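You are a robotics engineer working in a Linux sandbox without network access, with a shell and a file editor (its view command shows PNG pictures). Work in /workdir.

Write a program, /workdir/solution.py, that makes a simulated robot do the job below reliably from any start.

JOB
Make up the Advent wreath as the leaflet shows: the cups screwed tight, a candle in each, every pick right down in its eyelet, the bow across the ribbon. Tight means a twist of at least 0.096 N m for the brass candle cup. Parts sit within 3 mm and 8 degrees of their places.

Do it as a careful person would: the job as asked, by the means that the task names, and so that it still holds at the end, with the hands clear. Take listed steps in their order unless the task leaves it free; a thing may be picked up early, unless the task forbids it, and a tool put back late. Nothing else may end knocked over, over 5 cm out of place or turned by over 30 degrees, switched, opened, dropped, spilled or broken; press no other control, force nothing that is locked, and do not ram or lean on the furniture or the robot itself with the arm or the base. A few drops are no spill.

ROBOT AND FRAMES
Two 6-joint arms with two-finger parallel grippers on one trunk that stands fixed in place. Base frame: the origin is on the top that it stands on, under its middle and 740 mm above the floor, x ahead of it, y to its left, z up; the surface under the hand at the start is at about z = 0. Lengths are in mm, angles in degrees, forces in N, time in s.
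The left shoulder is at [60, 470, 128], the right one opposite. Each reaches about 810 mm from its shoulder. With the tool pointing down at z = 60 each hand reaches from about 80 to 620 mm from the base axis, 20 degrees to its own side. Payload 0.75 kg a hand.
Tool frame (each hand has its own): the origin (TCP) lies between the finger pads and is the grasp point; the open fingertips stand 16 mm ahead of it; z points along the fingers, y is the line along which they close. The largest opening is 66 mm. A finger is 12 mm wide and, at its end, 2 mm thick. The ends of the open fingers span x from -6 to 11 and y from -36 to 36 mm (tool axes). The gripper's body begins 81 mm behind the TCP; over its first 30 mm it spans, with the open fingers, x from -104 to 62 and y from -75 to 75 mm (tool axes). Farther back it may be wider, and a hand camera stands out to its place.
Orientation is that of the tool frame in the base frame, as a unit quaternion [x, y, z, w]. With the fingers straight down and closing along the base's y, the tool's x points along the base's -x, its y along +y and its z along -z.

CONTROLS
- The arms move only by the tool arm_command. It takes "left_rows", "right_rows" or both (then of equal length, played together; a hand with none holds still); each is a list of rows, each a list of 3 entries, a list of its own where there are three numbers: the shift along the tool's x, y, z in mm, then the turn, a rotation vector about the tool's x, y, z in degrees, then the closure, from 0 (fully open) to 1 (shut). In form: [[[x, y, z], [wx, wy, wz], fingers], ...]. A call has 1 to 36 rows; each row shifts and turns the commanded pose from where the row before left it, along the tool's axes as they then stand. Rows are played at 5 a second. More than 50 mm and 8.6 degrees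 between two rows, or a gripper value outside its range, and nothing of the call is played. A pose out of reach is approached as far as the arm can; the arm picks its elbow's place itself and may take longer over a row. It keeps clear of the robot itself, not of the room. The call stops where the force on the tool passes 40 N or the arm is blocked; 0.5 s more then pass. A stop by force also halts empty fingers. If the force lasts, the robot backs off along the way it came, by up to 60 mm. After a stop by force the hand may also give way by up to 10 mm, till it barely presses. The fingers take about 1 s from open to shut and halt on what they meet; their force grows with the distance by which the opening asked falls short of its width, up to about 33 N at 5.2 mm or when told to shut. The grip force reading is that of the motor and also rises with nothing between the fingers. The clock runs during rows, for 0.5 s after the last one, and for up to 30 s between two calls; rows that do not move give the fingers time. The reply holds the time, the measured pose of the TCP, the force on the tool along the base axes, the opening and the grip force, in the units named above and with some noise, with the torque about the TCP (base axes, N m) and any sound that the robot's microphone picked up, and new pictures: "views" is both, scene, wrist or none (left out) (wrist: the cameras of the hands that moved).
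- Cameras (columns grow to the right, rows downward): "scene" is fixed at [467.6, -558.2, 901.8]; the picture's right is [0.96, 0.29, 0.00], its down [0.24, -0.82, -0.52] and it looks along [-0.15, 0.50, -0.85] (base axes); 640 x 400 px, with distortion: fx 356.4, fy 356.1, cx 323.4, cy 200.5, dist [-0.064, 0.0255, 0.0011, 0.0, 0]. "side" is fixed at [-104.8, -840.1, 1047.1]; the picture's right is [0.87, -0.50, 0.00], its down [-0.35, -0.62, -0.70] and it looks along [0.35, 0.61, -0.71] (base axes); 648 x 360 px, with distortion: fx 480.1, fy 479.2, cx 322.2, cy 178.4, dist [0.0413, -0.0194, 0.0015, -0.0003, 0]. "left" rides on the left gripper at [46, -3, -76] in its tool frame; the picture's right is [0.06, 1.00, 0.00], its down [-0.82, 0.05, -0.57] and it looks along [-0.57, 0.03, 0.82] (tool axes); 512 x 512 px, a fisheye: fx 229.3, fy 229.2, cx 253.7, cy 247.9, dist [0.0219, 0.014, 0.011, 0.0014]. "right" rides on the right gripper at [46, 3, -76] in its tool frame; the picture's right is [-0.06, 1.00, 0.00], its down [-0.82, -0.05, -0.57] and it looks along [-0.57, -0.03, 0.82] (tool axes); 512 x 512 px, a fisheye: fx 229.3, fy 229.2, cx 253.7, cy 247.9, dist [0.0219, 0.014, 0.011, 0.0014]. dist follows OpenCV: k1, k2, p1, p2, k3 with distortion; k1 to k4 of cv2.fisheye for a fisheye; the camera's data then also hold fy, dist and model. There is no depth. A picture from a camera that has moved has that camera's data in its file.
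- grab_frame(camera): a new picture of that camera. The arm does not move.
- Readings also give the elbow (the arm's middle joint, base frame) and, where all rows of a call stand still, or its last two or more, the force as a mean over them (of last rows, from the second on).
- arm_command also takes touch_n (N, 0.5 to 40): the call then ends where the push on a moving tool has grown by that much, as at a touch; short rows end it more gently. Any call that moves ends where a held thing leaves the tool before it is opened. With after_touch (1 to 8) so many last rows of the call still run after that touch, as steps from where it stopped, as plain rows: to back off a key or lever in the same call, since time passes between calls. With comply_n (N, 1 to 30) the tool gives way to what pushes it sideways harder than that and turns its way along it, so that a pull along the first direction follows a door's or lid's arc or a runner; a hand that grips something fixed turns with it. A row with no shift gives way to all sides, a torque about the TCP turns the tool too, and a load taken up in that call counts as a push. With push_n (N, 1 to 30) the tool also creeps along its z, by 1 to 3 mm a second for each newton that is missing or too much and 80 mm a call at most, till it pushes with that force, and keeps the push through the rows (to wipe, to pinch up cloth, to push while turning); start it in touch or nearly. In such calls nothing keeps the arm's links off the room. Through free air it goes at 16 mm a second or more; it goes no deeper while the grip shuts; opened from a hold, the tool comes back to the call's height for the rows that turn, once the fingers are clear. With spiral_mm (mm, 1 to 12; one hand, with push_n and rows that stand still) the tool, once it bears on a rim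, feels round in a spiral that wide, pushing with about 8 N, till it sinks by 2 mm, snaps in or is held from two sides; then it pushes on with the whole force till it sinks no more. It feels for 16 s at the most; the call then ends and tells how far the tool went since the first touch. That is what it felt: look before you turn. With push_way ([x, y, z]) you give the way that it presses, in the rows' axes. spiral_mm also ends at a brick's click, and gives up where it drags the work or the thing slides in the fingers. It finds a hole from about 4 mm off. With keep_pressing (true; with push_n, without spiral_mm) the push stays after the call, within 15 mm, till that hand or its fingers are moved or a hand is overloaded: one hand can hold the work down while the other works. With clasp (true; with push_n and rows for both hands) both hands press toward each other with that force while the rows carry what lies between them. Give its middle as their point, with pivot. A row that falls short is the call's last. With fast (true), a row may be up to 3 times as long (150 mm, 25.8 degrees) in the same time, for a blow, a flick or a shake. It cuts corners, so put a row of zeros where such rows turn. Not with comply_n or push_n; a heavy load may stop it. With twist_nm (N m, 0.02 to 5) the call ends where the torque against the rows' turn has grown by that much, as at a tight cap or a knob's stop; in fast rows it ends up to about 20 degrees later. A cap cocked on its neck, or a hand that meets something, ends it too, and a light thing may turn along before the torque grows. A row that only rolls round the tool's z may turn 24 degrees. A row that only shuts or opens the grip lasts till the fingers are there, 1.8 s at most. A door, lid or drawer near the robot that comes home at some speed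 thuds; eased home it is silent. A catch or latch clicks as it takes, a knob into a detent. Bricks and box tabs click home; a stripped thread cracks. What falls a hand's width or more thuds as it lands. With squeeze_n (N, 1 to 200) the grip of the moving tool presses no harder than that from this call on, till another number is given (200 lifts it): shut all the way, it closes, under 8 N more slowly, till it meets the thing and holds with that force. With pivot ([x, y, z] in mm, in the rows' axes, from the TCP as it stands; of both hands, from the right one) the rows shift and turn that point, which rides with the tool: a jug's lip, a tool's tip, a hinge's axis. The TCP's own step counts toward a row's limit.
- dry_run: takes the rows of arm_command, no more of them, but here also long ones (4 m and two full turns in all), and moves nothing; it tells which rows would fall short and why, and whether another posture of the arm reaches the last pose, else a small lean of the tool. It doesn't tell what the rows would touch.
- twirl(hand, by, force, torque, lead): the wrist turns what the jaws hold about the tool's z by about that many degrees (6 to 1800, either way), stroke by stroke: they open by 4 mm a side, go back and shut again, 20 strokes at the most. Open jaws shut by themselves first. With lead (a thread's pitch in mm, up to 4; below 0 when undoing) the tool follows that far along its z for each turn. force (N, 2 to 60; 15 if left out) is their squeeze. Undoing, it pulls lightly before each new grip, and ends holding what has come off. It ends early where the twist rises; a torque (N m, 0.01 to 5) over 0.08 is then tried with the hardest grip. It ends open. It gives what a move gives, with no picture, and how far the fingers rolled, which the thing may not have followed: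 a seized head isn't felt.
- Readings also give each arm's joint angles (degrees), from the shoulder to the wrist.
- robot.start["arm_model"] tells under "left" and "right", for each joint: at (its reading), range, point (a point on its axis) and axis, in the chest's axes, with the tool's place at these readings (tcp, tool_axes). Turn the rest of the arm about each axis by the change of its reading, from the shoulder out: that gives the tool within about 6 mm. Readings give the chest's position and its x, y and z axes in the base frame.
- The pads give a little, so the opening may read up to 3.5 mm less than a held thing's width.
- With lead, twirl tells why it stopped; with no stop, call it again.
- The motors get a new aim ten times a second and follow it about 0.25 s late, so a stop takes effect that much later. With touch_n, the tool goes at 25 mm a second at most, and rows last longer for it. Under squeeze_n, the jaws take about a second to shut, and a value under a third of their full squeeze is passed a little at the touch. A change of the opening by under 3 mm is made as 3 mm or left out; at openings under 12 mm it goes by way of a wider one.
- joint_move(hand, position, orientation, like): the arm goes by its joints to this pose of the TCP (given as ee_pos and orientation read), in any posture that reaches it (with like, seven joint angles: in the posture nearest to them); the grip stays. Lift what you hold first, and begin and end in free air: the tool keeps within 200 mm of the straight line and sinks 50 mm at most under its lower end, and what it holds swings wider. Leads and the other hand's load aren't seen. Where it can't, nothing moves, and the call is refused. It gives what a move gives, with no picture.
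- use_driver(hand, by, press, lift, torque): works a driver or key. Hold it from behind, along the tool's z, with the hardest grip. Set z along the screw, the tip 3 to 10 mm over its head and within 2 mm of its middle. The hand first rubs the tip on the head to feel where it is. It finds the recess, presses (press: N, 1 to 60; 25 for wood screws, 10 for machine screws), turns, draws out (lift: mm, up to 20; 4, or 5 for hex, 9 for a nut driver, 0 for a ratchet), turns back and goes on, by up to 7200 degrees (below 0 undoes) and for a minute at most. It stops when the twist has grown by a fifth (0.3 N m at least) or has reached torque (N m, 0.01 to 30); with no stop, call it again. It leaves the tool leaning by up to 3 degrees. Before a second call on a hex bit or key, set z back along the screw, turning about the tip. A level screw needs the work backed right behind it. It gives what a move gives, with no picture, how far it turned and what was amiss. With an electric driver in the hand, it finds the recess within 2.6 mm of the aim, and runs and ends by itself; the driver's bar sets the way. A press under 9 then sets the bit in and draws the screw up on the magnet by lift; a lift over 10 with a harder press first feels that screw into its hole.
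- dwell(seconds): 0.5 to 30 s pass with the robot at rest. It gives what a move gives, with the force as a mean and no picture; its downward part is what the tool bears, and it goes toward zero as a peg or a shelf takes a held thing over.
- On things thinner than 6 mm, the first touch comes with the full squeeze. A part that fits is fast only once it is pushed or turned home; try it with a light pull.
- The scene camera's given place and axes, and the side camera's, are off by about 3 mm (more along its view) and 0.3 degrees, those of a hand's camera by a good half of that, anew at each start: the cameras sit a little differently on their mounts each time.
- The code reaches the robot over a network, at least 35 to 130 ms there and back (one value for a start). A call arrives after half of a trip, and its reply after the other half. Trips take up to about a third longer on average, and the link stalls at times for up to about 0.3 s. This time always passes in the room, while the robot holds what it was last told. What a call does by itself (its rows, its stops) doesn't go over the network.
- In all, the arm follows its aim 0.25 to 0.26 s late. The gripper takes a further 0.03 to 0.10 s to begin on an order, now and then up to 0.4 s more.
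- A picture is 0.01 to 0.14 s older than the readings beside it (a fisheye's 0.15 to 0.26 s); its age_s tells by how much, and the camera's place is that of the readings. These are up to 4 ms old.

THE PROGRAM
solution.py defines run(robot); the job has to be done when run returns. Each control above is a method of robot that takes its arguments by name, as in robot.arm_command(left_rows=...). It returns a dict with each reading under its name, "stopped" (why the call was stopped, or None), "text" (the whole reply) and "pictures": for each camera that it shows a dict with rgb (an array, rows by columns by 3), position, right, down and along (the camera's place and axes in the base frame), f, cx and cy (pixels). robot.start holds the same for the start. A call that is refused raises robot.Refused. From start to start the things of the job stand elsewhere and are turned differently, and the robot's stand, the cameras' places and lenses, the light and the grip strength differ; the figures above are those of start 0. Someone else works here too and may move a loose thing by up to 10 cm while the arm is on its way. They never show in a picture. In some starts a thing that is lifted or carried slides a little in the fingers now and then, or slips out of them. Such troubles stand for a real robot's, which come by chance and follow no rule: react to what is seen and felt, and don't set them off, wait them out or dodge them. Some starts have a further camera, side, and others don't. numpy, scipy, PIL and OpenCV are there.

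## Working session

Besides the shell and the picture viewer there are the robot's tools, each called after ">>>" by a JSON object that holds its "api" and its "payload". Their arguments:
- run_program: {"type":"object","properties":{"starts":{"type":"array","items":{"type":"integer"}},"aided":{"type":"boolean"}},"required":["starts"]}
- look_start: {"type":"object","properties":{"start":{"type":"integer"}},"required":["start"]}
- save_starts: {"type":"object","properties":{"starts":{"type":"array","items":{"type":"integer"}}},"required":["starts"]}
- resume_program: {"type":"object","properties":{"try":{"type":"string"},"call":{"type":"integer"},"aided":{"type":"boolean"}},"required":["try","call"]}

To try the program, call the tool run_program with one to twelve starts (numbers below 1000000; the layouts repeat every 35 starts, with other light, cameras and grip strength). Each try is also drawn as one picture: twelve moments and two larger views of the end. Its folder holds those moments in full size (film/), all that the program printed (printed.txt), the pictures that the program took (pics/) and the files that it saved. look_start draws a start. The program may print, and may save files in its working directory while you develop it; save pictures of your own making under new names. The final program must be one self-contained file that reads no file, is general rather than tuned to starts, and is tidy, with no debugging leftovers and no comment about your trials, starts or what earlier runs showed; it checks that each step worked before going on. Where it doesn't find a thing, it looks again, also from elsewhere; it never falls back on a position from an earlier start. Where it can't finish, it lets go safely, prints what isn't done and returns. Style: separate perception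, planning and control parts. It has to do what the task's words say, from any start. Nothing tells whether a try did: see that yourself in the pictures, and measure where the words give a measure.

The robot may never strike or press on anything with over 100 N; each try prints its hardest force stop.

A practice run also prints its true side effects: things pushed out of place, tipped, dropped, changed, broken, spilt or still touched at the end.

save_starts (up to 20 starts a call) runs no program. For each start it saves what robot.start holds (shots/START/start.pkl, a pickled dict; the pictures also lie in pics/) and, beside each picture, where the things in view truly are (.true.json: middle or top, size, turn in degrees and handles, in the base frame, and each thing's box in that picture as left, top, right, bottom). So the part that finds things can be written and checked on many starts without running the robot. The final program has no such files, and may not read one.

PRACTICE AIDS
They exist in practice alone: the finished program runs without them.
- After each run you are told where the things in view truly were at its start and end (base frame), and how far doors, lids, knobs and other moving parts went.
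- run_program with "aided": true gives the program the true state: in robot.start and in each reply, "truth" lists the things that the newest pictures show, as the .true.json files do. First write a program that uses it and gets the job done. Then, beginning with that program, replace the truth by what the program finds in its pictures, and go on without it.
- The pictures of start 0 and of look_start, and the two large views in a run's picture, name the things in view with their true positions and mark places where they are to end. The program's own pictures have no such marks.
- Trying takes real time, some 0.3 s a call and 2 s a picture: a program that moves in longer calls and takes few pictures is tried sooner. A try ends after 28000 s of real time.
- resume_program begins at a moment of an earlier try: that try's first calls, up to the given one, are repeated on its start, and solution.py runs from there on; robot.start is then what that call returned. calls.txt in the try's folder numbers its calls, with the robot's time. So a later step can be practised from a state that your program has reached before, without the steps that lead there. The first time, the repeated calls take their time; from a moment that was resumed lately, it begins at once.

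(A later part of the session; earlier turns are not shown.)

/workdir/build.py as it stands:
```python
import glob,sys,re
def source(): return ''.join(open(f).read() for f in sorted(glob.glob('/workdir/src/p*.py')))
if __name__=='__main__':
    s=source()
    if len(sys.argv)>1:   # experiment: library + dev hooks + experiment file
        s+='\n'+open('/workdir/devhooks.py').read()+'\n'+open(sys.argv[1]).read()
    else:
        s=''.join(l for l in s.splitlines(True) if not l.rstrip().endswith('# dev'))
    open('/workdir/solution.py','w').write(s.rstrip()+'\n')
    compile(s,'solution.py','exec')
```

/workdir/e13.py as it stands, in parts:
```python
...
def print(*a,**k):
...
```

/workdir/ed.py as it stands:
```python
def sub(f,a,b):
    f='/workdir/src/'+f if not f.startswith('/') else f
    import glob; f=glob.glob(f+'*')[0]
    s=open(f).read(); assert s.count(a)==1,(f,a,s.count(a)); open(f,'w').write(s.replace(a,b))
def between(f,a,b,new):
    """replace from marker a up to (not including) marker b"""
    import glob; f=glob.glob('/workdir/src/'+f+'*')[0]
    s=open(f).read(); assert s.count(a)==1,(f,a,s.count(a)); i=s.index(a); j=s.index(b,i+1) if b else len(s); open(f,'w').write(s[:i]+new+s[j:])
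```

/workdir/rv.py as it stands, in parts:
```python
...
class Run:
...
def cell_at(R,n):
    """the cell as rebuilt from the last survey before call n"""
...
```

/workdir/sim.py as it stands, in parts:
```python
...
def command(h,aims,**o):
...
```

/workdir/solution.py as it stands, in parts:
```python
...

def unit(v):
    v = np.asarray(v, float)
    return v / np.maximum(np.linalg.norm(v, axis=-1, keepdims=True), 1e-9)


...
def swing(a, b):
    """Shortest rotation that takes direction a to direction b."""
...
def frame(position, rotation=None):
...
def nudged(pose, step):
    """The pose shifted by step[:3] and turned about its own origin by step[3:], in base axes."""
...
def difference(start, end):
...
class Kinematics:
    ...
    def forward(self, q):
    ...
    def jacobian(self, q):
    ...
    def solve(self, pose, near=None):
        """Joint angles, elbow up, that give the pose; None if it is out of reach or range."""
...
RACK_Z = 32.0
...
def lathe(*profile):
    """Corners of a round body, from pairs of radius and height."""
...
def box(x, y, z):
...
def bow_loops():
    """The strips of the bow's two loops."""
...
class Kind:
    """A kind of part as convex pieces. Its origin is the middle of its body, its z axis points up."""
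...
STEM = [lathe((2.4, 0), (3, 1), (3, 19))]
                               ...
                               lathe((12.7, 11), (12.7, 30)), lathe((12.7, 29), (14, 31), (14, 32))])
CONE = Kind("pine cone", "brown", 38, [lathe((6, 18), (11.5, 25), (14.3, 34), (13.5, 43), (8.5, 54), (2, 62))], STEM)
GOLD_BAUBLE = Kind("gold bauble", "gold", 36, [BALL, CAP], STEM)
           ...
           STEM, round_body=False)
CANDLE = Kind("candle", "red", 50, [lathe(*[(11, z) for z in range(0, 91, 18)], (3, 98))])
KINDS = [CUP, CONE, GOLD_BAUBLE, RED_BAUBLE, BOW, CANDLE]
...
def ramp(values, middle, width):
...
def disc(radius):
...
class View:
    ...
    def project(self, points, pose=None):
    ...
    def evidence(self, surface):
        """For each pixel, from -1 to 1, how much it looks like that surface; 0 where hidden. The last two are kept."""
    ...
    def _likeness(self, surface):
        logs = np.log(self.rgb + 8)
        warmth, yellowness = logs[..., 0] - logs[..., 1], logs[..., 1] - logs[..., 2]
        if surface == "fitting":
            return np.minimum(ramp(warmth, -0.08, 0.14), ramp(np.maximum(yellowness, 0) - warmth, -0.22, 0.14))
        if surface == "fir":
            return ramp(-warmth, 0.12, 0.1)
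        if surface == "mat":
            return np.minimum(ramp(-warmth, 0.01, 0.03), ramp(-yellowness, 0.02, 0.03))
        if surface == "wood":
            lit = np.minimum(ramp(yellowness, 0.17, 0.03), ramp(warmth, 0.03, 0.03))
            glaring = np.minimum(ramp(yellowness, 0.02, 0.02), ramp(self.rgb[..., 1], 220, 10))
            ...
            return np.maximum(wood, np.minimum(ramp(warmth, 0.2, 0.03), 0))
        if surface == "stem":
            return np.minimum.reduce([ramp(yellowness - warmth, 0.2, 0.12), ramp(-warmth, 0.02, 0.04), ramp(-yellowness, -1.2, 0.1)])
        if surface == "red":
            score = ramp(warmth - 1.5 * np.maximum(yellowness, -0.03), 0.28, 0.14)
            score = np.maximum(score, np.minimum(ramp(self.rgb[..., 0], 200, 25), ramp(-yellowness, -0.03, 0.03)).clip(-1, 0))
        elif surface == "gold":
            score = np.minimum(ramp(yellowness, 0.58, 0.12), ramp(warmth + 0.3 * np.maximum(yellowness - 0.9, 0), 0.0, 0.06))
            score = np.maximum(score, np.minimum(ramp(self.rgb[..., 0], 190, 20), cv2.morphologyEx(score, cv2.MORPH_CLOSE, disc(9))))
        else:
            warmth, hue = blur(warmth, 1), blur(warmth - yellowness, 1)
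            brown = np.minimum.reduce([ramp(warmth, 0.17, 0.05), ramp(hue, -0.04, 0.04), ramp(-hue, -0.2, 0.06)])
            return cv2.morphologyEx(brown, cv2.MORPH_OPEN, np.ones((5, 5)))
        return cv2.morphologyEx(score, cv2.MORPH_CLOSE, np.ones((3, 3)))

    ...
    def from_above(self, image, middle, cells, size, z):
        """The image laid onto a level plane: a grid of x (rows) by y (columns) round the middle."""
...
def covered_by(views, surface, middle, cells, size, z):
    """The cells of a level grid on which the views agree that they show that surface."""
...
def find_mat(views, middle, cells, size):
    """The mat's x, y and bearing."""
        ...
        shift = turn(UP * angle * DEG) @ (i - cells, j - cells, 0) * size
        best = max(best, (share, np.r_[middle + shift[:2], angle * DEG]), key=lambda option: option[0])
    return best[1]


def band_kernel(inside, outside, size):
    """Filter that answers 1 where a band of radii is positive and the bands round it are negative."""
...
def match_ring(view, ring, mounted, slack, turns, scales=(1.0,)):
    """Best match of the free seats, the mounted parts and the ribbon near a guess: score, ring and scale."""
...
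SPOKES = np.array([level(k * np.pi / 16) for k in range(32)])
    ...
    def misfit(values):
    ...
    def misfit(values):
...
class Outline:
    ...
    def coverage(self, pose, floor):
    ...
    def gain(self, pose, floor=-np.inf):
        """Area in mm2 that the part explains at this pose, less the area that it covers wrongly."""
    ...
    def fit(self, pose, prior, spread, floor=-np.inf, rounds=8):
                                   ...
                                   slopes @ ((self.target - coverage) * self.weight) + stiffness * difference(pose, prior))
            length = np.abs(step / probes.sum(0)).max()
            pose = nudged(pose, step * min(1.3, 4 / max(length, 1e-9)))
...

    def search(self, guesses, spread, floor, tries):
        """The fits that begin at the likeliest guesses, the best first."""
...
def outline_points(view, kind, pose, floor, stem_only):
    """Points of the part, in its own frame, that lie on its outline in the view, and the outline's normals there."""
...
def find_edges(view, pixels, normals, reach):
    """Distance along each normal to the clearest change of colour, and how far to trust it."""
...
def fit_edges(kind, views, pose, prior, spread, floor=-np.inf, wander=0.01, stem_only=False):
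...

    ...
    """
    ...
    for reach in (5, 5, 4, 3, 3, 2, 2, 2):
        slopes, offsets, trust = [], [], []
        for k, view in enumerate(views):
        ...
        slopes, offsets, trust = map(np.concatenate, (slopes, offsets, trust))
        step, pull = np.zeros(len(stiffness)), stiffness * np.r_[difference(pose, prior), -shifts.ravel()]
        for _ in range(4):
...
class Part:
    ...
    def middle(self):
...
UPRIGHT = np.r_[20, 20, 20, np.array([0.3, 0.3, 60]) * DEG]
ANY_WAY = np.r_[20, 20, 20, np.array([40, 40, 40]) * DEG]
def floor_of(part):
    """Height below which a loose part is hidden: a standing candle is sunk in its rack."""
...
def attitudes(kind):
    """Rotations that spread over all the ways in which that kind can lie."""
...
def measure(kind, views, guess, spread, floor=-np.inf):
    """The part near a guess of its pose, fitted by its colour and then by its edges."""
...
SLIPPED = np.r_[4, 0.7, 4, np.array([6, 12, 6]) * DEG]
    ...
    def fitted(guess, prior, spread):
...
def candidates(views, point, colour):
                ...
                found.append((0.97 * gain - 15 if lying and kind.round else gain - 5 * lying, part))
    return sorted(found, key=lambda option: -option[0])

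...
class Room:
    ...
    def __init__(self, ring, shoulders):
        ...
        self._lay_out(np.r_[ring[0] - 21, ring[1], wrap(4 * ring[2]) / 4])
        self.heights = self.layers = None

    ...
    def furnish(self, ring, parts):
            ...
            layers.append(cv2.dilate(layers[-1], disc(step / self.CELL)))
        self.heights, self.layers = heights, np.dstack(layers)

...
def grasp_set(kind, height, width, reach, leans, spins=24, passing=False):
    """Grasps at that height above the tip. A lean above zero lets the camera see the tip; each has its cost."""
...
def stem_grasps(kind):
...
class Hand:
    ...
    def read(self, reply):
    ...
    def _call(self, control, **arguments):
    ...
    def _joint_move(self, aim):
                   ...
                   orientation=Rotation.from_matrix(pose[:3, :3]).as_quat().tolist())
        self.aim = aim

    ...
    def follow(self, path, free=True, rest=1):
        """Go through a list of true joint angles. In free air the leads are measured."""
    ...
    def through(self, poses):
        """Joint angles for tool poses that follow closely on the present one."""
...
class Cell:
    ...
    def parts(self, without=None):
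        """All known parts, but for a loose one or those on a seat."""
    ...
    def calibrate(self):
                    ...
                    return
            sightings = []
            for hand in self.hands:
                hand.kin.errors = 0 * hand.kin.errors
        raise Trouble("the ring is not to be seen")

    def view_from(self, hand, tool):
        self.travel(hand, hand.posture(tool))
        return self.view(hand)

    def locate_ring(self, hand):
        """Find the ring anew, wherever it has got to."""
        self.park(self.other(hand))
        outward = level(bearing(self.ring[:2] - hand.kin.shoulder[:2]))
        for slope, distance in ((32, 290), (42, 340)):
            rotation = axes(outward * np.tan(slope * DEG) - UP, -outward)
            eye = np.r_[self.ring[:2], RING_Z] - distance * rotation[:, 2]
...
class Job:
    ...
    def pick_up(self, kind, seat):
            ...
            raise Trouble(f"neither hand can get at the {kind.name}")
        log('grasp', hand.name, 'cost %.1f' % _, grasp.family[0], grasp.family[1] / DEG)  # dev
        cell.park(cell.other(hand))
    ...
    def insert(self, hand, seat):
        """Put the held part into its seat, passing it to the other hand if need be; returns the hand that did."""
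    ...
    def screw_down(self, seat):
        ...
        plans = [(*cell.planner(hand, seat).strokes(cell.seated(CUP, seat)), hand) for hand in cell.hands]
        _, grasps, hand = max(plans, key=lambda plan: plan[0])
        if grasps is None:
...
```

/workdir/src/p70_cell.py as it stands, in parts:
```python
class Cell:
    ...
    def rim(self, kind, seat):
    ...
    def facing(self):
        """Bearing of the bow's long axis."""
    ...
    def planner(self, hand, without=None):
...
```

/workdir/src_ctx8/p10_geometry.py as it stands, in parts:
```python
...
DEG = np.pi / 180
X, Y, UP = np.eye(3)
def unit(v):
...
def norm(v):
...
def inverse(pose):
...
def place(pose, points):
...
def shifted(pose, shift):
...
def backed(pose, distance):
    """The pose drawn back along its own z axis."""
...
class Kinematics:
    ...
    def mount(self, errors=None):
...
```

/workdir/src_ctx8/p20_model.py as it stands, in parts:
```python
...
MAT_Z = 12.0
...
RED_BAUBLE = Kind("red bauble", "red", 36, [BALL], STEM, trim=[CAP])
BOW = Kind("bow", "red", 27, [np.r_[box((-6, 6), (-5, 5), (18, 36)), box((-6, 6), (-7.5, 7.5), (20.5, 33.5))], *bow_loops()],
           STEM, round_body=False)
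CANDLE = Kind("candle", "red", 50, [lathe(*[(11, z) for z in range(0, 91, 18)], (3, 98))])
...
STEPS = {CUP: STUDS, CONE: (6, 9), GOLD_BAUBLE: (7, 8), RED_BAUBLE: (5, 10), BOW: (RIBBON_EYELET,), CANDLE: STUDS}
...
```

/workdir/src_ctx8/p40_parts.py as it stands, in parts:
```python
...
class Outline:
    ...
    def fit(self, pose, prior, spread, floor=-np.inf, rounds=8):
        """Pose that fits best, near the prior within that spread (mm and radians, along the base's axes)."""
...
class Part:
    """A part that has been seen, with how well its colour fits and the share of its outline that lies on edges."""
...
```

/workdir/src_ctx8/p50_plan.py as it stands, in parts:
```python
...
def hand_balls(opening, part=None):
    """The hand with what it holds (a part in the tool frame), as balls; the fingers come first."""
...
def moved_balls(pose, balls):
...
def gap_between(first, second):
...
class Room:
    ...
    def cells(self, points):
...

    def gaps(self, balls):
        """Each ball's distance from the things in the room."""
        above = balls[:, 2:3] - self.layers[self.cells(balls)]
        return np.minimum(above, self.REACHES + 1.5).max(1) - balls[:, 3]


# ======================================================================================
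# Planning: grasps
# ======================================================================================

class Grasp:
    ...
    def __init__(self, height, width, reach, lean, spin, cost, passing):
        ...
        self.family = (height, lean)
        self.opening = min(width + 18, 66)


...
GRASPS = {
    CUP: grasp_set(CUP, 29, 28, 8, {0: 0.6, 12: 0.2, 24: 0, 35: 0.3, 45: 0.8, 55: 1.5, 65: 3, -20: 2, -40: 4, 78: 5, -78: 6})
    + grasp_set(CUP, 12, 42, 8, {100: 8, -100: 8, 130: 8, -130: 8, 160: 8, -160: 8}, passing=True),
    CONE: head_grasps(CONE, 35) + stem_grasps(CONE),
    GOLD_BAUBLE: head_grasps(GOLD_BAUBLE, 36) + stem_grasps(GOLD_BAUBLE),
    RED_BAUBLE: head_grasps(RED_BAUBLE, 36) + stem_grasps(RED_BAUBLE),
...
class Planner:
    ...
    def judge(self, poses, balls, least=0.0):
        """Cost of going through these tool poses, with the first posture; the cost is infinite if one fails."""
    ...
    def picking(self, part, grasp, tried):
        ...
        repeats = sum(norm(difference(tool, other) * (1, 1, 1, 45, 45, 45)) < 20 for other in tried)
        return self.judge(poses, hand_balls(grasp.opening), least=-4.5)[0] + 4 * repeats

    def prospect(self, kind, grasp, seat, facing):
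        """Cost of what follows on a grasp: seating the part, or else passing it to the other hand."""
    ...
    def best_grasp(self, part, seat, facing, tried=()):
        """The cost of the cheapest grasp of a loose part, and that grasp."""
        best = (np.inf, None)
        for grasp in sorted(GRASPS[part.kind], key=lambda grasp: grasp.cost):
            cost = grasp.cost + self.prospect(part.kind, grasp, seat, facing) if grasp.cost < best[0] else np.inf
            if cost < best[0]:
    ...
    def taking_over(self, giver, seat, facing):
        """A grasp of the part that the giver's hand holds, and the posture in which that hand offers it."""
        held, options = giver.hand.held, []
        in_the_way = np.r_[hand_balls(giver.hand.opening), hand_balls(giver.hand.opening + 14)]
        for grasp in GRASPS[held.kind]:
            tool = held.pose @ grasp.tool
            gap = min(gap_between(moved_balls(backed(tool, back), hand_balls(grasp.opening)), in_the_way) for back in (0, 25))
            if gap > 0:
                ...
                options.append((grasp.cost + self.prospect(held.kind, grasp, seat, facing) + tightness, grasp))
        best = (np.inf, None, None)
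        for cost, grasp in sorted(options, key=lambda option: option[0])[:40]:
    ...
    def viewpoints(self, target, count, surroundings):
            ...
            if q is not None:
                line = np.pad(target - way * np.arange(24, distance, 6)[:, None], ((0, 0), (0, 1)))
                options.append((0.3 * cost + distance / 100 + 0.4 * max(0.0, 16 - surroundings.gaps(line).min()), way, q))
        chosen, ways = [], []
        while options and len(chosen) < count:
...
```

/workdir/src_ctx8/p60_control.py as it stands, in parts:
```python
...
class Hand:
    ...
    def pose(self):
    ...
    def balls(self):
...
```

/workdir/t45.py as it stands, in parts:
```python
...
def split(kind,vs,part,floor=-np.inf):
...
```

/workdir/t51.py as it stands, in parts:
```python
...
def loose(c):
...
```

```bash
cd /workdir && cat > /tmp/e.py <<'EOF'
from ed import *
sub('p50','''    def gaps(self, balls):''','''    def sunk(self, part):
        """How deep a part seems to lie in the ground or in the leaflet, through errors of measurement."""
        corners = place(part.pose, part.kind.corners)
        floor = np.maximum(self.fixed[self.cells(corners)], min(self.ground[self.cells(corners)].min(), MAT_Z))
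        return max(float((floor - corners[:, 2]).max()), 0.0)

    def gaps(self, balls):''')
sub('p50','''        best = (np.inf, None)
        for grasp in sorted(GRASPS[part.kind], key=lambda grasp: grasp.cost):
''','''        best, part = (np.inf, None), Part(part.kind, shifted(part.pose, UP * self.room.sunk(part)))
        for grasp in sorted(GRASPS[part.kind] + [grasp.narrowed() for grasp in GRASPS[part.kind]], key=lambda grasp: grasp.cost):
''')
sub('p50','''        self.opening = min(width + 18, 66)
''','''        self.opening = width + 18

    def narrowed(self):
        """The same grasp for where there is little room."""
        grasp = copy.copy(self)
        grasp.opening, grasp.cost = self.width + 9, self.cost + 4
        return grasp
''')
sub('p50','''        return self.judge(poses, hand_balls(grasp.opening), least=-4.5)[0] + 4 * repeats
''','''        unseen = self.room.sight_gap((poses[2] @ self.kin.mount())[:3, 3], part.middle) < 3
        return self.judge(poses, hand_balls(grasp.opening), least=-4.5)[0] + 4 * repeats + 4 * unseen
''')
sub('p50','''        return np.minimum(above, self.REACHES + 1.5).max(1) - balls[:, 3]
''','''        return np.minimum(above, self.REACHES + 1.5).max(1) - balls[:, 3]

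    def sight_gap(self, eye, target):
        """How closely the line of sight passes the things in the room, but for those right at the target."""
        line = target + unit(eye - target) * np.arange(24, norm(eye - target), 6)[:, None]
        return float(self.gaps(np.pad(line, ((0, 0), (0, 1)))).min())
''')
sub('p50','''                line = np.pad(target - way * np.arange(24, distance, 6)[:, None], ((0, 0), (0, 1)))
                options.append((0.3 * cost + distance / 100 + 0.4 * max(0.0, 16 - surroundings.gaps(line).min()), way, q))
''','''                gap = surroundings.sight_gap(target - way * distance, target)
                options.append((0.3 * cost + distance / 100 + 0.4 * max(0.0, 16 - gap), way, q))
''')
between('p50','''            gap = min(gap_between(moved_balls(backed(tool, back), hand_balls(grasp.opening)), in_the_way)''','''        best = (np.inf, None, None)''','''            stages = ((25, grasp.opening), (0, grasp.opening), (0, grasp.width - 3))
            gap = min(gap_between(moved_balls(backed(tool, back), hand_balls(opening)), in_the_way) for back, opening in stages)
            if gap > 0 and abs(grasp.family[0] - grip_height) > 12:
                tightness = np.interp(gap, (0, 3, 10), (20, 3, 0))
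                options.append((grasp.cost + self.prospect(held.kind, grasp, seat, facing) + tightness, grasp))
''')
sub('p50','''        held, options = giver.hand.held, []
''','''        held, options = giver.hand.held, []
        grip_height = place(inverse(held.pose), 8 * UP)[2]
''')
EOF
PYTHONPATH=. python /tmp/e.py; cat > t56.py <<'EOF'
from t51 import *
import time
for a in sys.argv[1:]:
    run,n=a.split(':'); R=Run(run); c=cell_at(R,int(n)); loose(c); p=R.fit(int(n))[0]; c.loose=[o for o in c.loose if norm(o.middle-p.middle)>25 and (o.kind in (BOW,CANDLE,RED_BAUBLE))]+[p]
    for h in c.hands:
        t=time.time(); pl=c.planner(h,p); cost,g=pl.best_grasp(p,c.rim(p.kind,STEPS[p.kind][-1]),c.facing()); print(a,p.kind.name,h.name,'sunk %.1f cost %.1f'%(c.room.sunk(p),cost),g and (g.family[0],g.family[1]/DEG,g.opening,(p.pose@g.tool)[:3,2]),'%.1fs'%(time.time()-t))
EOF
python t56.py 025_start129:1144 025_start129:1226 025_start129:1273 025_start129:1321 025_start129:1368 025_start128:1043 | cut -c1-200
```

```text
025_start129:1144 red bauble left sunk 26.4 cost inf None 0.1s
025_start129:1144 red bauble right sunk 26.4 cost 16.1 (np.float64(-29.0), -119.99999999999999, 24, array([ 0.5,  0. , -0.9])) 0.1s
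025_start129:1226 red bauble left sunk 3.3 cost 10.1 (np.float64(0.0), 52.0, 39, array([ 0.2, -0.1, -1. ])) 0.2s
025_start129:1226 red bauble right sunk 3.3 cost 10.1 (np.float64(0.0), 52.0, 39, array([ 0.2, -0.1, -1. ])) 0.2s
025_start129:1273 red bauble left sunk 4.3 cost 9.9 (np.float64(0.0), 52.0, 39, array([ 0.2, -0.2, -1. ])) 0.2s
025_start129:1273 red bauble right sunk 4.3 cost 9.7 (np.float64(0.0), 42.0, 39, array([ 0.4, -0.2, -0.9])) 0.2s
025_start129:1321 red bauble left sunk 2.9 cost 10.1 (np.float64(0.0), 52.0, 39, array([ 0.2, -0.2, -1. ])) 0.2s
025_start129:1321 red bauble right sunk 2.9 cost 10.2 (np.float64(0.0), 52.0, 39, array([ 0.2, -0.2, -1. ])) 0.1s
025_start129:1368 red bauble left sunk 3.5 cost 9.5 (np.float64(0.0), 42.0, 39, array([ 0.4, -0.1, -0.9])) 0.1s
025_start129:1368 red bauble right sunk 3.5 cost 8.9 (np.float64(0.0), 42.0, 39, array([ 0.4, -0.1, -0.9])) 0.1s
025_start128:1043 red bauble left sunk 0.0 cost inf None 0.1s
025_start128:1043 red bauble right sunk 0.0 cost 45.1 (np.float64(0.0), 62.0, 39, array([ 0.3,  0.1, -0.9])) 0.2s
```

```bash
cd /workdir && python build.py && python - <<'EOF'
import re,ast,collections
s=open('solution.py').read(); t=ast.parse(s)
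words=collections.Counter(re.findall(r'[A-Za-z_]\w*',s))
names=set()
for n in ast.walk(t):
    if isinstance(n,(ast.FunctionDef,ast.ClassDef)): names.add(n.name)
    if isinstance(n,ast.Name) and isinstance(n.ctx,ast.Store): names.add(n.id)
    if isinstance(n,ast.Attribute) and isinstance(n.ctx,ast.Store): names.add(n.attr)
print('once',[n for n in names if words[n]<2])
loads={n.attr for n in ast.walk(t) if isinstance(n,ast.Attribute) and isinstance(n.ctx,ast.Load)}
print('attr never read',{n.attr for n in ast.walk(t) if isinstance(n,ast.Attribute) and isinstance(n.ctx,ast.Store)}-loads)
for f in ast.walk(t):
    if isinstance(f,ast.FunctionDef):
        st={n.id for n in ast.walk(f) if isinstance(n,ast.Name) and isinstance(n.ctx,ast.Store)}|{a.arg for a in f.args.args}; ld={n.id for n in ast.walk(f) if isinstance(n,ast.Name) and isinstance(n.ctx,ast.Load)}
        if st-ld-{'_','self'}: print(f.name,st-ld-{'_','self'})
import builtins
allst={n.id for n in ast.walk(t) if isinstance(n,ast.Name) and isinstance(n.ctx,ast.Store)}|{a.arg for a in ast.walk(t) if isinstance(a,ast.arg)}|names|set(dir(builtins))|{'np','cv2','copy','functools','heapq','itertools','least_squares','cdist','Rotation'}
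print('undefined',{n.id for n in ast.walk(t) if isinstance(n,ast.Name)}-allst)
L=s.split('\n'); print(len(L),sum(len(l)>120 for l in L),sum(len(l)>130 for l in L),max(map(len,L)))
print([i for i,l in enumerate(L) if re.search(r'\bdev\b|log\(.[^n]|show\(|peek',l)])
EOF
grep -h "handover" runs/02[245]*/dev.txt | cut -d' ' -f5-7 | sort | uniq -c; awk 'length>130{print FILENAME":"FNR": "$0}' src/p*.py | grep -v "# dev" | cut -c1-220
```

```text
once []
attr never read {'heights'}
quality {'total'}
undefined {'trouble', 'refusal'}
2081 44 10 153
[385]
      3 left -29.0 119.99999999999999
      2 left -3.0 33.0
      1 left 0.0 14.999999999999998
      2 left 0.0 25.0
      6 left 1.0 0.0
      3 left 13.0 24.0
      1 left 22.0 45.0
      1 right -28.0 115.0
      1 right -3.0 33.0
      3 right -4.0 100.0
      2 right 0.0 33.0
      2 right 11.0 24.0
      1 right 22.0 29.999999999999996
src/p30_view.py:94:             return np.minimum.reduce([ramp(yellowness - warmth, 0.2, 0.12), ramp(-warmth, 0.02, 0.04), ramp(-yellowness, -1.2, 0.1)])
src/p30_view.py:100:             score = np.maximum(score, np.minimum(ramp(self.rgb[..., 0], 190, 20), cv2.morphologyEx(score, cv2.MORPH_CLOSE, disc(9))))
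src/p40_parts.py:69:             slopes = np.array([(self.coverage(nudged(pose, probe), floor) - coverage) * self.weight / probe.sum() for probe in probes])
src/p40_parts.py:81:         return sorted((self.fit(guess, guess, spread, floor, rounds=10) for guess in guesses[:tries]), key=lambda fit: -self.gain(fit, floor))
src/p40_parts.py:145:                 for collected, values in zip((slopes, offsets, trust), (slope, *find_edges(view, pixels + shifts[k], normals, reach))):
src/p50_plan.py:84:                 cover = cv2.fillConvexPoly(np.zeros_like(heights), cv2.convexHull(np.column_stack(self.cells(corners[piece])[::-1]).astype(np.int32)), 1)
src/p50_plan.py:279:         for x, z, roll, slope, yaw in itertools.product((190, 290), (130, 200, 270), (0, 40, -40, 90, -90, 180), (0, 30, -30), (0, 30, -30)):
src/p50_plan.py:323:         for azimuth, slope, distance, nod, lean in itertools.product(range(0, 360, 30), (25, 50), (140, 180, 230), (0, 25), (0, 25)):
src/p50_plan.py:347:             behind = np.concatenate([point + unit(point - eye) * np.arange(0, length, 10)[:, None] for point, length in ((middle, 150), (tip, 220))])
src/p50_plan.py:376:             if gap < margin and all(gap < least + 0.2 * max(norm(self.kin.forward(q)[:3, 3] - point) - 15, 0) for point, least in ends):
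```

```bash
cd /workdir && awk 'length>120 && length<=130{print substr(FILENAME,5,3)":"FNR": "$0}' src/p*.py | grep -v "# dev" | sed 's/:  */: /' | cut -c1-160
```

```text
p20:60: CUP = Kind("cup", "gold", 16, [lathe((12, 0), (12, 2.5), (7, 3.5)), lathe((7, 3), (7, 8)), lathe((8, 8), (21, 12), (21, 13.3)),
p20:65: BOW = Kind("bow", "red", 27, [np.r_[box((-6, 6), (-5, 5), (18, 36)), box((-6, 6), (-7.5, 7.5), (20.5, 33.5))], *bow_loops()],
p30:97: score = np.maximum(score, np.minimum(ramp(self.rgb[..., 0], 200, 25), ramp(-yellowness, -0.03, 0.03)).clip(-1, 0))
p30:99: score = np.minimum(ramp(yellowness, 0.58, 0.12), ramp(warmth + 0.3 * np.maximum(yellowness - 0.9, 0), 0.0, 0.06))
p30:120: both = sum(view.from_above(np.dstack([view.evidence(surface), view.seen]), middle, cells, size, z) for view in views)
p30:167: answer = cv2.filter2D(green, -1, band_kernel((72, 120), ((0, 45), (145, 165)), size), borderType=cv2.BORDER_CONSTANT)
p30:184: answer = np.maximum(cv2.filter2D(image, -1, band_kernel((0, radius), ((radius + 1, radius + 5),), size)), 0) ** 2
p30:228: fit = np.linalg.solve((design.T * weights) @ design + np.diag([0.01, 0.01, 0.5]), (design.T * weights) @ edges)
p30:247: """Fit the arms' errors and the ring's place to sightings of its seats; returns the ring and the misfit in pixels."""
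p40:53: self.target, self.weight = (np.concatenate([a.ravel() for a in arrays]) for arrays in (self.targets, self.weights))
p40:71: slopes @ ((self.target - coverage) * self.weight) + stiffness * difference(pose, prior))
p40:143: slope[:, j] = ((view.project(place(nudged(pose, probe), points)) - pixels) * normals).sum(1) / probe[j]
p40:274: rotations = [rotation for rotation in attitudes(kind) if kind is not CANDLE or rotation[:, 2] @ held.pose[:3, 2] > 0]
p40:277: options = [(near, 0), (fitted(slid, slid, 0.3 * SLIPPED), doubt), (fitted(turned, turned, 0.3 * SLIPPED), doubt + 0.05)]
p40:309: rivals.append(measure(part.kind, views, part.pose, UPRIGHT if part.tilt < 3 * DEG else ANY_WAY, floor_of(part)))
p50:68: return tuple(np.clip(np.round((points[..., :2] - self.MIDDLE) / self.CELL).astype(int) + self.CELLS, 0, 2 * self.CELLS).T)
p50:73: wood = covered_by(views, "wood", self.MIDDLE, self.CELLS, self.CELL, RACK_Z) * (cv2.erode(self.ground, disc(3)) > 0)
p50:142: leans = {sign * lean: cost for lean, cost in ((90, 2), (105, 1), (120, 0.5), (140, 0.5), (160, 1)) for sign in (1, -1)}
p50:150: CUP: grasp_set(CUP, 29, 28, 8, {0: 0.6, 12: 0.2, 24: 0, 35: 0.3, 45: 0.8, 55: 1.5, 65: 3, -20: 2, -40: 4, 78: 5, -78: 6})
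p50:155: BOW: grasp_set(BOW, 28, 15, 9, {0: 0, 10: 0, -10: 0.3, 20: 0.6, -20: 1.2, 30: 3, -30: 4}, spins=2) + stem_grasps(BOW),
p50:249: for grasp in sorted(GRASPS[part.kind] + [grasp.narrowed() for grasp in GRASPS[part.kind]], key=lambda grasp: grasp.cost):
p50:263: gap = min(gap_between(moved_balls(backed(tool, back), hand_balls(opening)), in_the_way) for back, opening in stages)
p50:335: _, way, q = min(options, key=lambda option: option[0] - 3 * min([between(option[1], w) for w in ways] + [1.2]))
p50:384: shifts = [-45 * pose[:3, 2], 50 * UP, 60 * UP + 50 * inward, 110 * UP, 120 * UP + 90 * inward, 170 * UP + 150 * inward]
p60:41: angles[:3] += np.clip(np.linalg.lstsq(self.kin.jacobian(angles)[:3, :3], gap, rcond=0.05)[0], -0.05 * DEG, 0.05 * DEG)
p60:114: self._call(self.robot.joint_move, hand=self.name, position=pose[:3, 3].tolist(), like=np.insert(aim / DEG, 2, 0).tolist(),
p60:239: self.command([self.aim + np.linalg.solve(self.kin.jacobian(self.aim), np.r_[(*mending, -drop) @ ways, 0, 0, 0])])
p70:127: score, ring, _ = match_ring(view, np.r_[middle, self.ring[2]], self.mounted, 18, np.arange(-180, 180, 2) * DEG)
p70:220: return sum(part.kind is kind for part in self.loose) + sum(other is kind for other, _ in self.mounted) - len(STEPS[kind])
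p70:227: for part in sorted(self.loose, key=lambda part: (part.kind is not kind, norm(part.middle[:2] - self.ring[:2]))):
p80:41: hand.held = Part(kind, frame(pose[:3, 3] * (1, 0, 1), swing(pose[:3, 2], pose[:3, 2] * (1, 0, 1)) @ pose[:3, :3]))
p80:111: lookouts = cell.planner(hand).lookouts(shifted(tool, rim - expected), view, rim - below * UP + radius * SPOKES)
p80:123: """Touch down gently a few times round that tool pose, noting the misses; returns whether the tip has entered."""
p80:234: hand.follow(hand.through([shifted(cup.pose @ grasp.tool, min(5 * k, 14) * UP) for k, grasp in enumerate(back)]))
```

```bash
cd /workdir && cat > /tmp/e.py <<'EOF'
from ed import *
import glob,re
def line(f,start,new):
    """replace the single line that begins (after indentation) with start; keep indentation"""
    p=glob.glob('/workdir/src/'+f+'*')[0]; L=open(p).read().split('\n'); I=[i for i,l in enumerate(L) if l.lstrip().startswith(start)]; assert len(I)==1,(f,start,I)
    ind=L[I[0]][:len(L[I[0]])-len(L[I[0]].lstrip())]; L[I[0]]='\n'.join(ind+l if l else l for l in new.split('\n')); open(p,'w').write('\n'.join(L))
for p in glob.glob('/workdir/src/p*.py'):
    s=open(p).read(); open(p,'w').write(s.replace('key=lambda option: option[0])','key=rating)').replace('key=lambda plan: plan[0])','key=rating)').replace('key=lambda option: -option[0])','key=rating, reverse=True)'))
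sub('p10','''def unit(v):''','''def rating(option):
    """Sort key for tuples that begin with a cost or a merit."""
    return option[0]


def unit(v):''')
between('p20','CUP = Kind(','CONE = Kind','''KNOT = np.r_[box((-6, 6), (-5, 5), (18, 36)), box((-6, 6), (-7.5, 7.5), (20.5, 33.5))]
CUP_FOOT = [lathe((12, 0), (12, 2.5), (7, 3.5)), lathe((7, 3), (7, 8))]
DRIP_PLATE = lathe((8, 8), (21, 12), (21, 13.3))
SOCKET = [lathe((12.7, 11), (12.7, 30)), lathe((12.7, 29), (14, 31), (14, 32))]

CUP = Kind("cup", "gold", 16, [*CUP_FOOT, DRIP_PLATE, *SOCKET])
''')
between('p20','BOW = Kind(','CANDLE = Kind','''BOW = Kind("bow", "red", 27, [KNOT, *bow_loops()], STEM, round_body=False)
''')
between('p30','''        if surface == "stem":''','''        else:
            warmth, hue''','''        if surface == "stem":
            green = np.minimum(ramp(yellowness - warmth, 0.2, 0.12), ramp(-warmth, 0.02, 0.04))
            return np.minimum(green, ramp(-yellowness, -1.2, 0.1))
        if surface == "red":
            score = ramp(warmth - 1.5 * np.maximum(yellowness, -0.03), 0.28, 0.14)
            glint = np.minimum(ramp(self.rgb[..., 0], 200, 25), ramp(-yellowness, -0.03, 0.03))
            score = np.maximum(score, glint.clip(-1, 0))
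        elif surface == "gold":
            warmth = warmth + 0.3 * np.maximum(yellowness - 0.9, 0)
            score = np.minimum(ramp(yellowness, 0.58, 0.12), ramp(warmth, 0.0, 0.06))
            glint = np.minimum(ramp(self.rgb[..., 0], 190, 20), cv2.morphologyEx(score, cv2.MORPH_CLOSE, disc(9)))
            score = np.maximum(score, glint)
''')
line('p30','both = sum(view','''images = (np.dstack([view.evidence(surface), view.seen]) for view in views)
both = sum(view.from_above(image, middle, cells, size, z) for view, image in zip(views, images))''')
line('p30','answer = cv2.filter2D(green','''kernel = band_kernel((72, 120), ((0, 45), (145, 165)), size)
answer = cv2.filter2D(green, -1, kernel, borderType=cv2.BORDER_CONSTANT)''')
line('p30','answer = np.maximum(cv2.filter2D','''kernel = band_kernel((0, radius), ((radius + 1, radius + 5),), size)
answer = np.maximum(cv2.filter2D(image, -1, kernel), 0) ** 2''')
line('p30','fit = np.linalg.solve((design','''weighted = design.T * weights
fit = np.linalg.solve(weighted @ design + np.diag([0.01, 0.01, 0.5]), weighted @ edges)''')
line('p30','"""Fit the arms','''"""Fit the arms' errors and the ring's place to sightings of its seats; returns the ring and the pixel misfit."""''')
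line('p40','self.target, self.weight =','''self.target, self.weight = np.ravel(self.targets), np.ravel(self.weights)''')
between('p40','            slopes = np.array([(self.coverage','            length = np.abs','''            slopes = np.array([(self.coverage(nudged(pose, probe), floor) - coverage) * self.weight / probe.sum()
                               for probe in probes])
            pull = slopes @ ((self.target - coverage) * self.weight) + stiffness * difference(pose, prior)
            step = np.linalg.solve(slopes @ slopes.T + np.diag(stiffness), pull)
''')
line('p40','return sorted((self.fit','''fits = [self.fit(guess, guess, spread, floor, rounds=10) for guess in guesses[:tries]]
return sorted(fits, key=lambda fit: -self.gain(fit, floor))''')
between('p40','        slopes, offsets, trust = [], [], []','        step, pull = np.zeros','''        sightings = []
        for k, view in enumerate(views):
            points, normals = outline_points(view, kind, pose, floor, stem_only)
            if len(points):
                pixels = view.project(place(pose, points))
                slopes = np.zeros((len(points), len(stiffness)))
                for j, probe in enumerate(probes):
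                    moves = view.project(place(nudged(pose, probe), points)) - pixels
                    slopes[:, j] = (moves * normals).sum(1) / probe[j]
                slopes[:, 6 + 2 * k:8 + 2 * k] = normals
                sightings.append((slopes, *find_edges(view, pixels + shifts[k], normals, reach)))
        if not sightings:
            return pose, 0.0
        slopes, offsets, trust = map(np.concatenate, zip(*sightings))
''')
line('p40','rotations = [rotation for rotation in attitudes','''rotations = [rotation for rotation in attitudes(kind)
             if kind is not CANDLE or rotation[:, 2] @ held.pose[:3, 2] > 0]''')
line('p40','options = [(near, 0)','''options = [(near, 0), (fitted(slid, slid, 0.3 * SLIPPED), doubt),
           (fitted(turned, turned, 0.3 * SLIPPED), doubt + 0.05)]''')
line('p40','rivals.append(measure','''spread = UPRIGHT if part.tilt < 3 * DEG else ANY_WAY
rivals.append(measure(part.kind, views, part.pose, spread, floor_of(part)))''')
line('p50','return tuple(np.clip(np.round','''cells = np.round((points[..., :2] - self.MIDDLE) / self.CELL).astype(int) + self.CELLS
return tuple(np.clip(cells, 0, 2 * self.CELLS).T)''')
line('p50','wood = covered_by','''well_on_mat = cv2.erode(self.ground, disc(3)) > 0
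wood = covered_by(views, "wood", self.MIDDLE, self.CELLS, self.CELL, RACK_Z) * well_on_mat''')
line('p50','cover = cv2.fillConvexPoly','''hull = cv2.convexHull(np.int32(np.column_stack(self.cells(corners[piece])[::-1])))
cover = cv2.fillConvexPoly(np.zeros_like(heights), hull, 1)''')
line('p50','self.heights = self.layers = None','self.layers = None')
line('p50','self.heights, self.layers =','self.layers = np.dstack(layers)')
line('p50','leans = {sign * lean','''costs = {90: 2, 105: 1, 120: 0.5, 140: 0.5, 160: 1}
leans = {sign * lean: cost for lean, cost in costs.items() for sign in (1, -1)}''')
line('p50','CUP: grasp_set(CUP, 29','''CUP: grasp_set(CUP, 29, 28, 8, {0: 0.6, 12: 0.2, 24: 0, 35: 0.3, 45: 0.8, 55: 1.5, 65: 3, 78: 5})
+ grasp_set(CUP, 29, 28, 8, {-20: 2, -40: 4, -78: 6})''')
line('p50','BOW: grasp_set(BOW','''BOW: grasp_set(BOW, 28, 15, 9, {0: 0, 10: 0, -10: 0.3, 20: 0.6, -20: 1.2, 30: 3, -30: 4}, spins=2)
+ stem_grasps(BOW),''')
line('p50','for grasp in sorted(GRASPS','''grasps = GRASPS[part.kind] + [grasp.narrowed() for grasp in GRASPS[part.kind]]
for grasp in sorted(grasps, key=lambda grasp: grasp.cost):''')
line('p50','gap = min(gap_between(moved_balls(backed','''gap = min(gap_between(moved_balls(backed(tool, back), hand_balls(opening)), in_the_way)
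          for back, opening in stages)''')
line('p50','for x, z, roll, slope, yaw in','''rolls, leans = (0, 40, -40, 90, -90, 180), (0, 30, -30)
for x, z, roll, slope, yaw in itertools.product((190, 290), (130, 200, 270), rolls, leans, leans):''')
line('p50','for azimuth, slope, distance, nod, lean in','''choices = itertools.product(range(0, 360, 30), (25, 50), (140, 180, 230), (0, 25), (0, 25))
for azimuth, slope, distance, nod, lean in choices:''')
line('p50','_, way, q = min(options','''_, way, q = min(((cost - 3 * min([between(way, other) for other in ways] + [1.2]), way, q)
                 for cost, way, q in options), key=rating)''')
line('p50','behind = np.concatenate','''behind = np.concatenate([point + unit(point - eye) * np.arange(0, length, 10)[:, None]
                         for point, length in ((middle, 150), (tip, 220))])''')
line('p50','if gap < margin and all','''if gap < margin:
    here = self.kin.forward(q)[:3, 3]
    if all(gap < least + 0.2 * max(norm(here - point) - 15, 0) for point, least in ends):''')
sub('p50','''for point, least in ends):
                return False''','''for point, least in ends):
                    return False''')
line('p50','shifts = [-45','''shifts = [-45 * pose[:3, 2]]
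shifts += [up * UP + back * inward for up, back in ((50, 0), (60, 50), (110, 0), (120, 90), (170, 150))]''')
line('p60','angles[:3] += np.clip','''rounding = np.linalg.lstsq(self.kin.jacobian(angles)[:3, :3], gap, rcond=0.05)[0]
angles[:3] += np.clip(rounding, -0.05 * DEG, 0.05 * DEG)''')
between('p60','        self._call(self.robot.joint_move','        self.aim = aim','''        self._call(self.robot.joint_move, hand=self.name, like=np.insert(aim / DEG, 2, 0).tolist(),
                   position=pose[:3, 3].tolist(), orientation=Rotation.from_matrix(pose[:3, :3]).as_quat().tolist())
''')
line('p60','self.command([self.aim + np.linalg.solve','''step = np.r_[(*mending, -drop) @ ways, 0, 0, 0]
self.command([self.aim + np.linalg.solve(self.kin.jacobian(self.aim), step)])''')
line('p70','score, ring, _ = match_ring(view, np.r_[middle','''turns = np.arange(-180, 180, 2) * DEG
score, ring, _ = match_ring(view, np.r_[middle, self.ring[2]], self.mounted, 18, turns)''')
line('p70','return sum(part.kind is kind for part in self.loose)','''return sum(part.kind is kind for part in self.parts()) - len(STEPS[kind])''')
line('p70','for part in sorted(self.loose, key','''self.loose.sort(key=lambda part: (part.kind is not kind, norm(part.middle[:2] - self.ring[:2])))
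for part in list(self.loose):''')
line('p80','hand.held = Part(kind, frame(pose','''squared = swing(pose[:3, 2], pose[:3, 2] * (1, 0, 1)) @ pose[:3, :3]
hand.held = Part(kind, frame(pose[:3, 3] * (1, 0, 1), squared))''')
line('p80','lookouts = cell.planner','''outline = rim - below * UP + radius * SPOKES
lookouts = cell.planner(hand).lookouts(shifted(tool, rim - expected), view, outline)''')
line('p80','"""Touch down gently','''"""Touch down gently round that tool pose, noting the misses; returns whether the tip has entered."""''')
line('p80','hand.follow(hand.through([shifted(cup','''poses = [shifted(cup.pose @ grasp.tool, min(5 * k, 14) * UP) for k, grasp in enumerate(back)]
hand.follow(hand.through(poses))''')
sub('p80',"'cost %.1f' % _,","'cost %.1f' % min(options, key=rating)[0],")
# uniform spacing between the sections
for p in sorted(glob.glob('/workdir/src/p*.py')):
    s=open(p).read().strip('\n'); open(p,'w').write(s+'\n\n\n')
EOF
PYTHONPATH=. python /tmp/e.py; python build.py; awk 'length>120' solution.py | wc -l; python sim.py "[5,24]" | cut -c1-200; python t43.py gold 024 | cut -c1-150;  timeout 250 python smoke.py 025_start115 200 nocache 2>&1 | tail -5 | cut -c1-200
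```

```text
0
5 ok sim 1988 cpu 19 flips 0 
    bow4 grasp right cost 46.8 -20 -90 
    bow4 handover to left 1 -10 [290.   0. 130.] [ 55.  15. 101.  44.  34. 105.]
24 ok sim 1906 cpu 18 flips 0
cup 42 [ 2.3 -0.6 -1.7  8.9] [4.  2.6 1.  0.3] 8.095848023901683
gold bauble 20 [-0.5 -0.6 -0.4  8.5] [3.  3.2 0.6 0.1] 8.299334449321075
cut: dev.txt: No such file or directory
replayed 200
maxrss 290.875 cpu 57.466371
```

```bash
cd /workdir && python build.py && rm -rf src_v1 && cp -r src src_v1 && cp solution.py solution_v1.py
```

```text
(no output)
```

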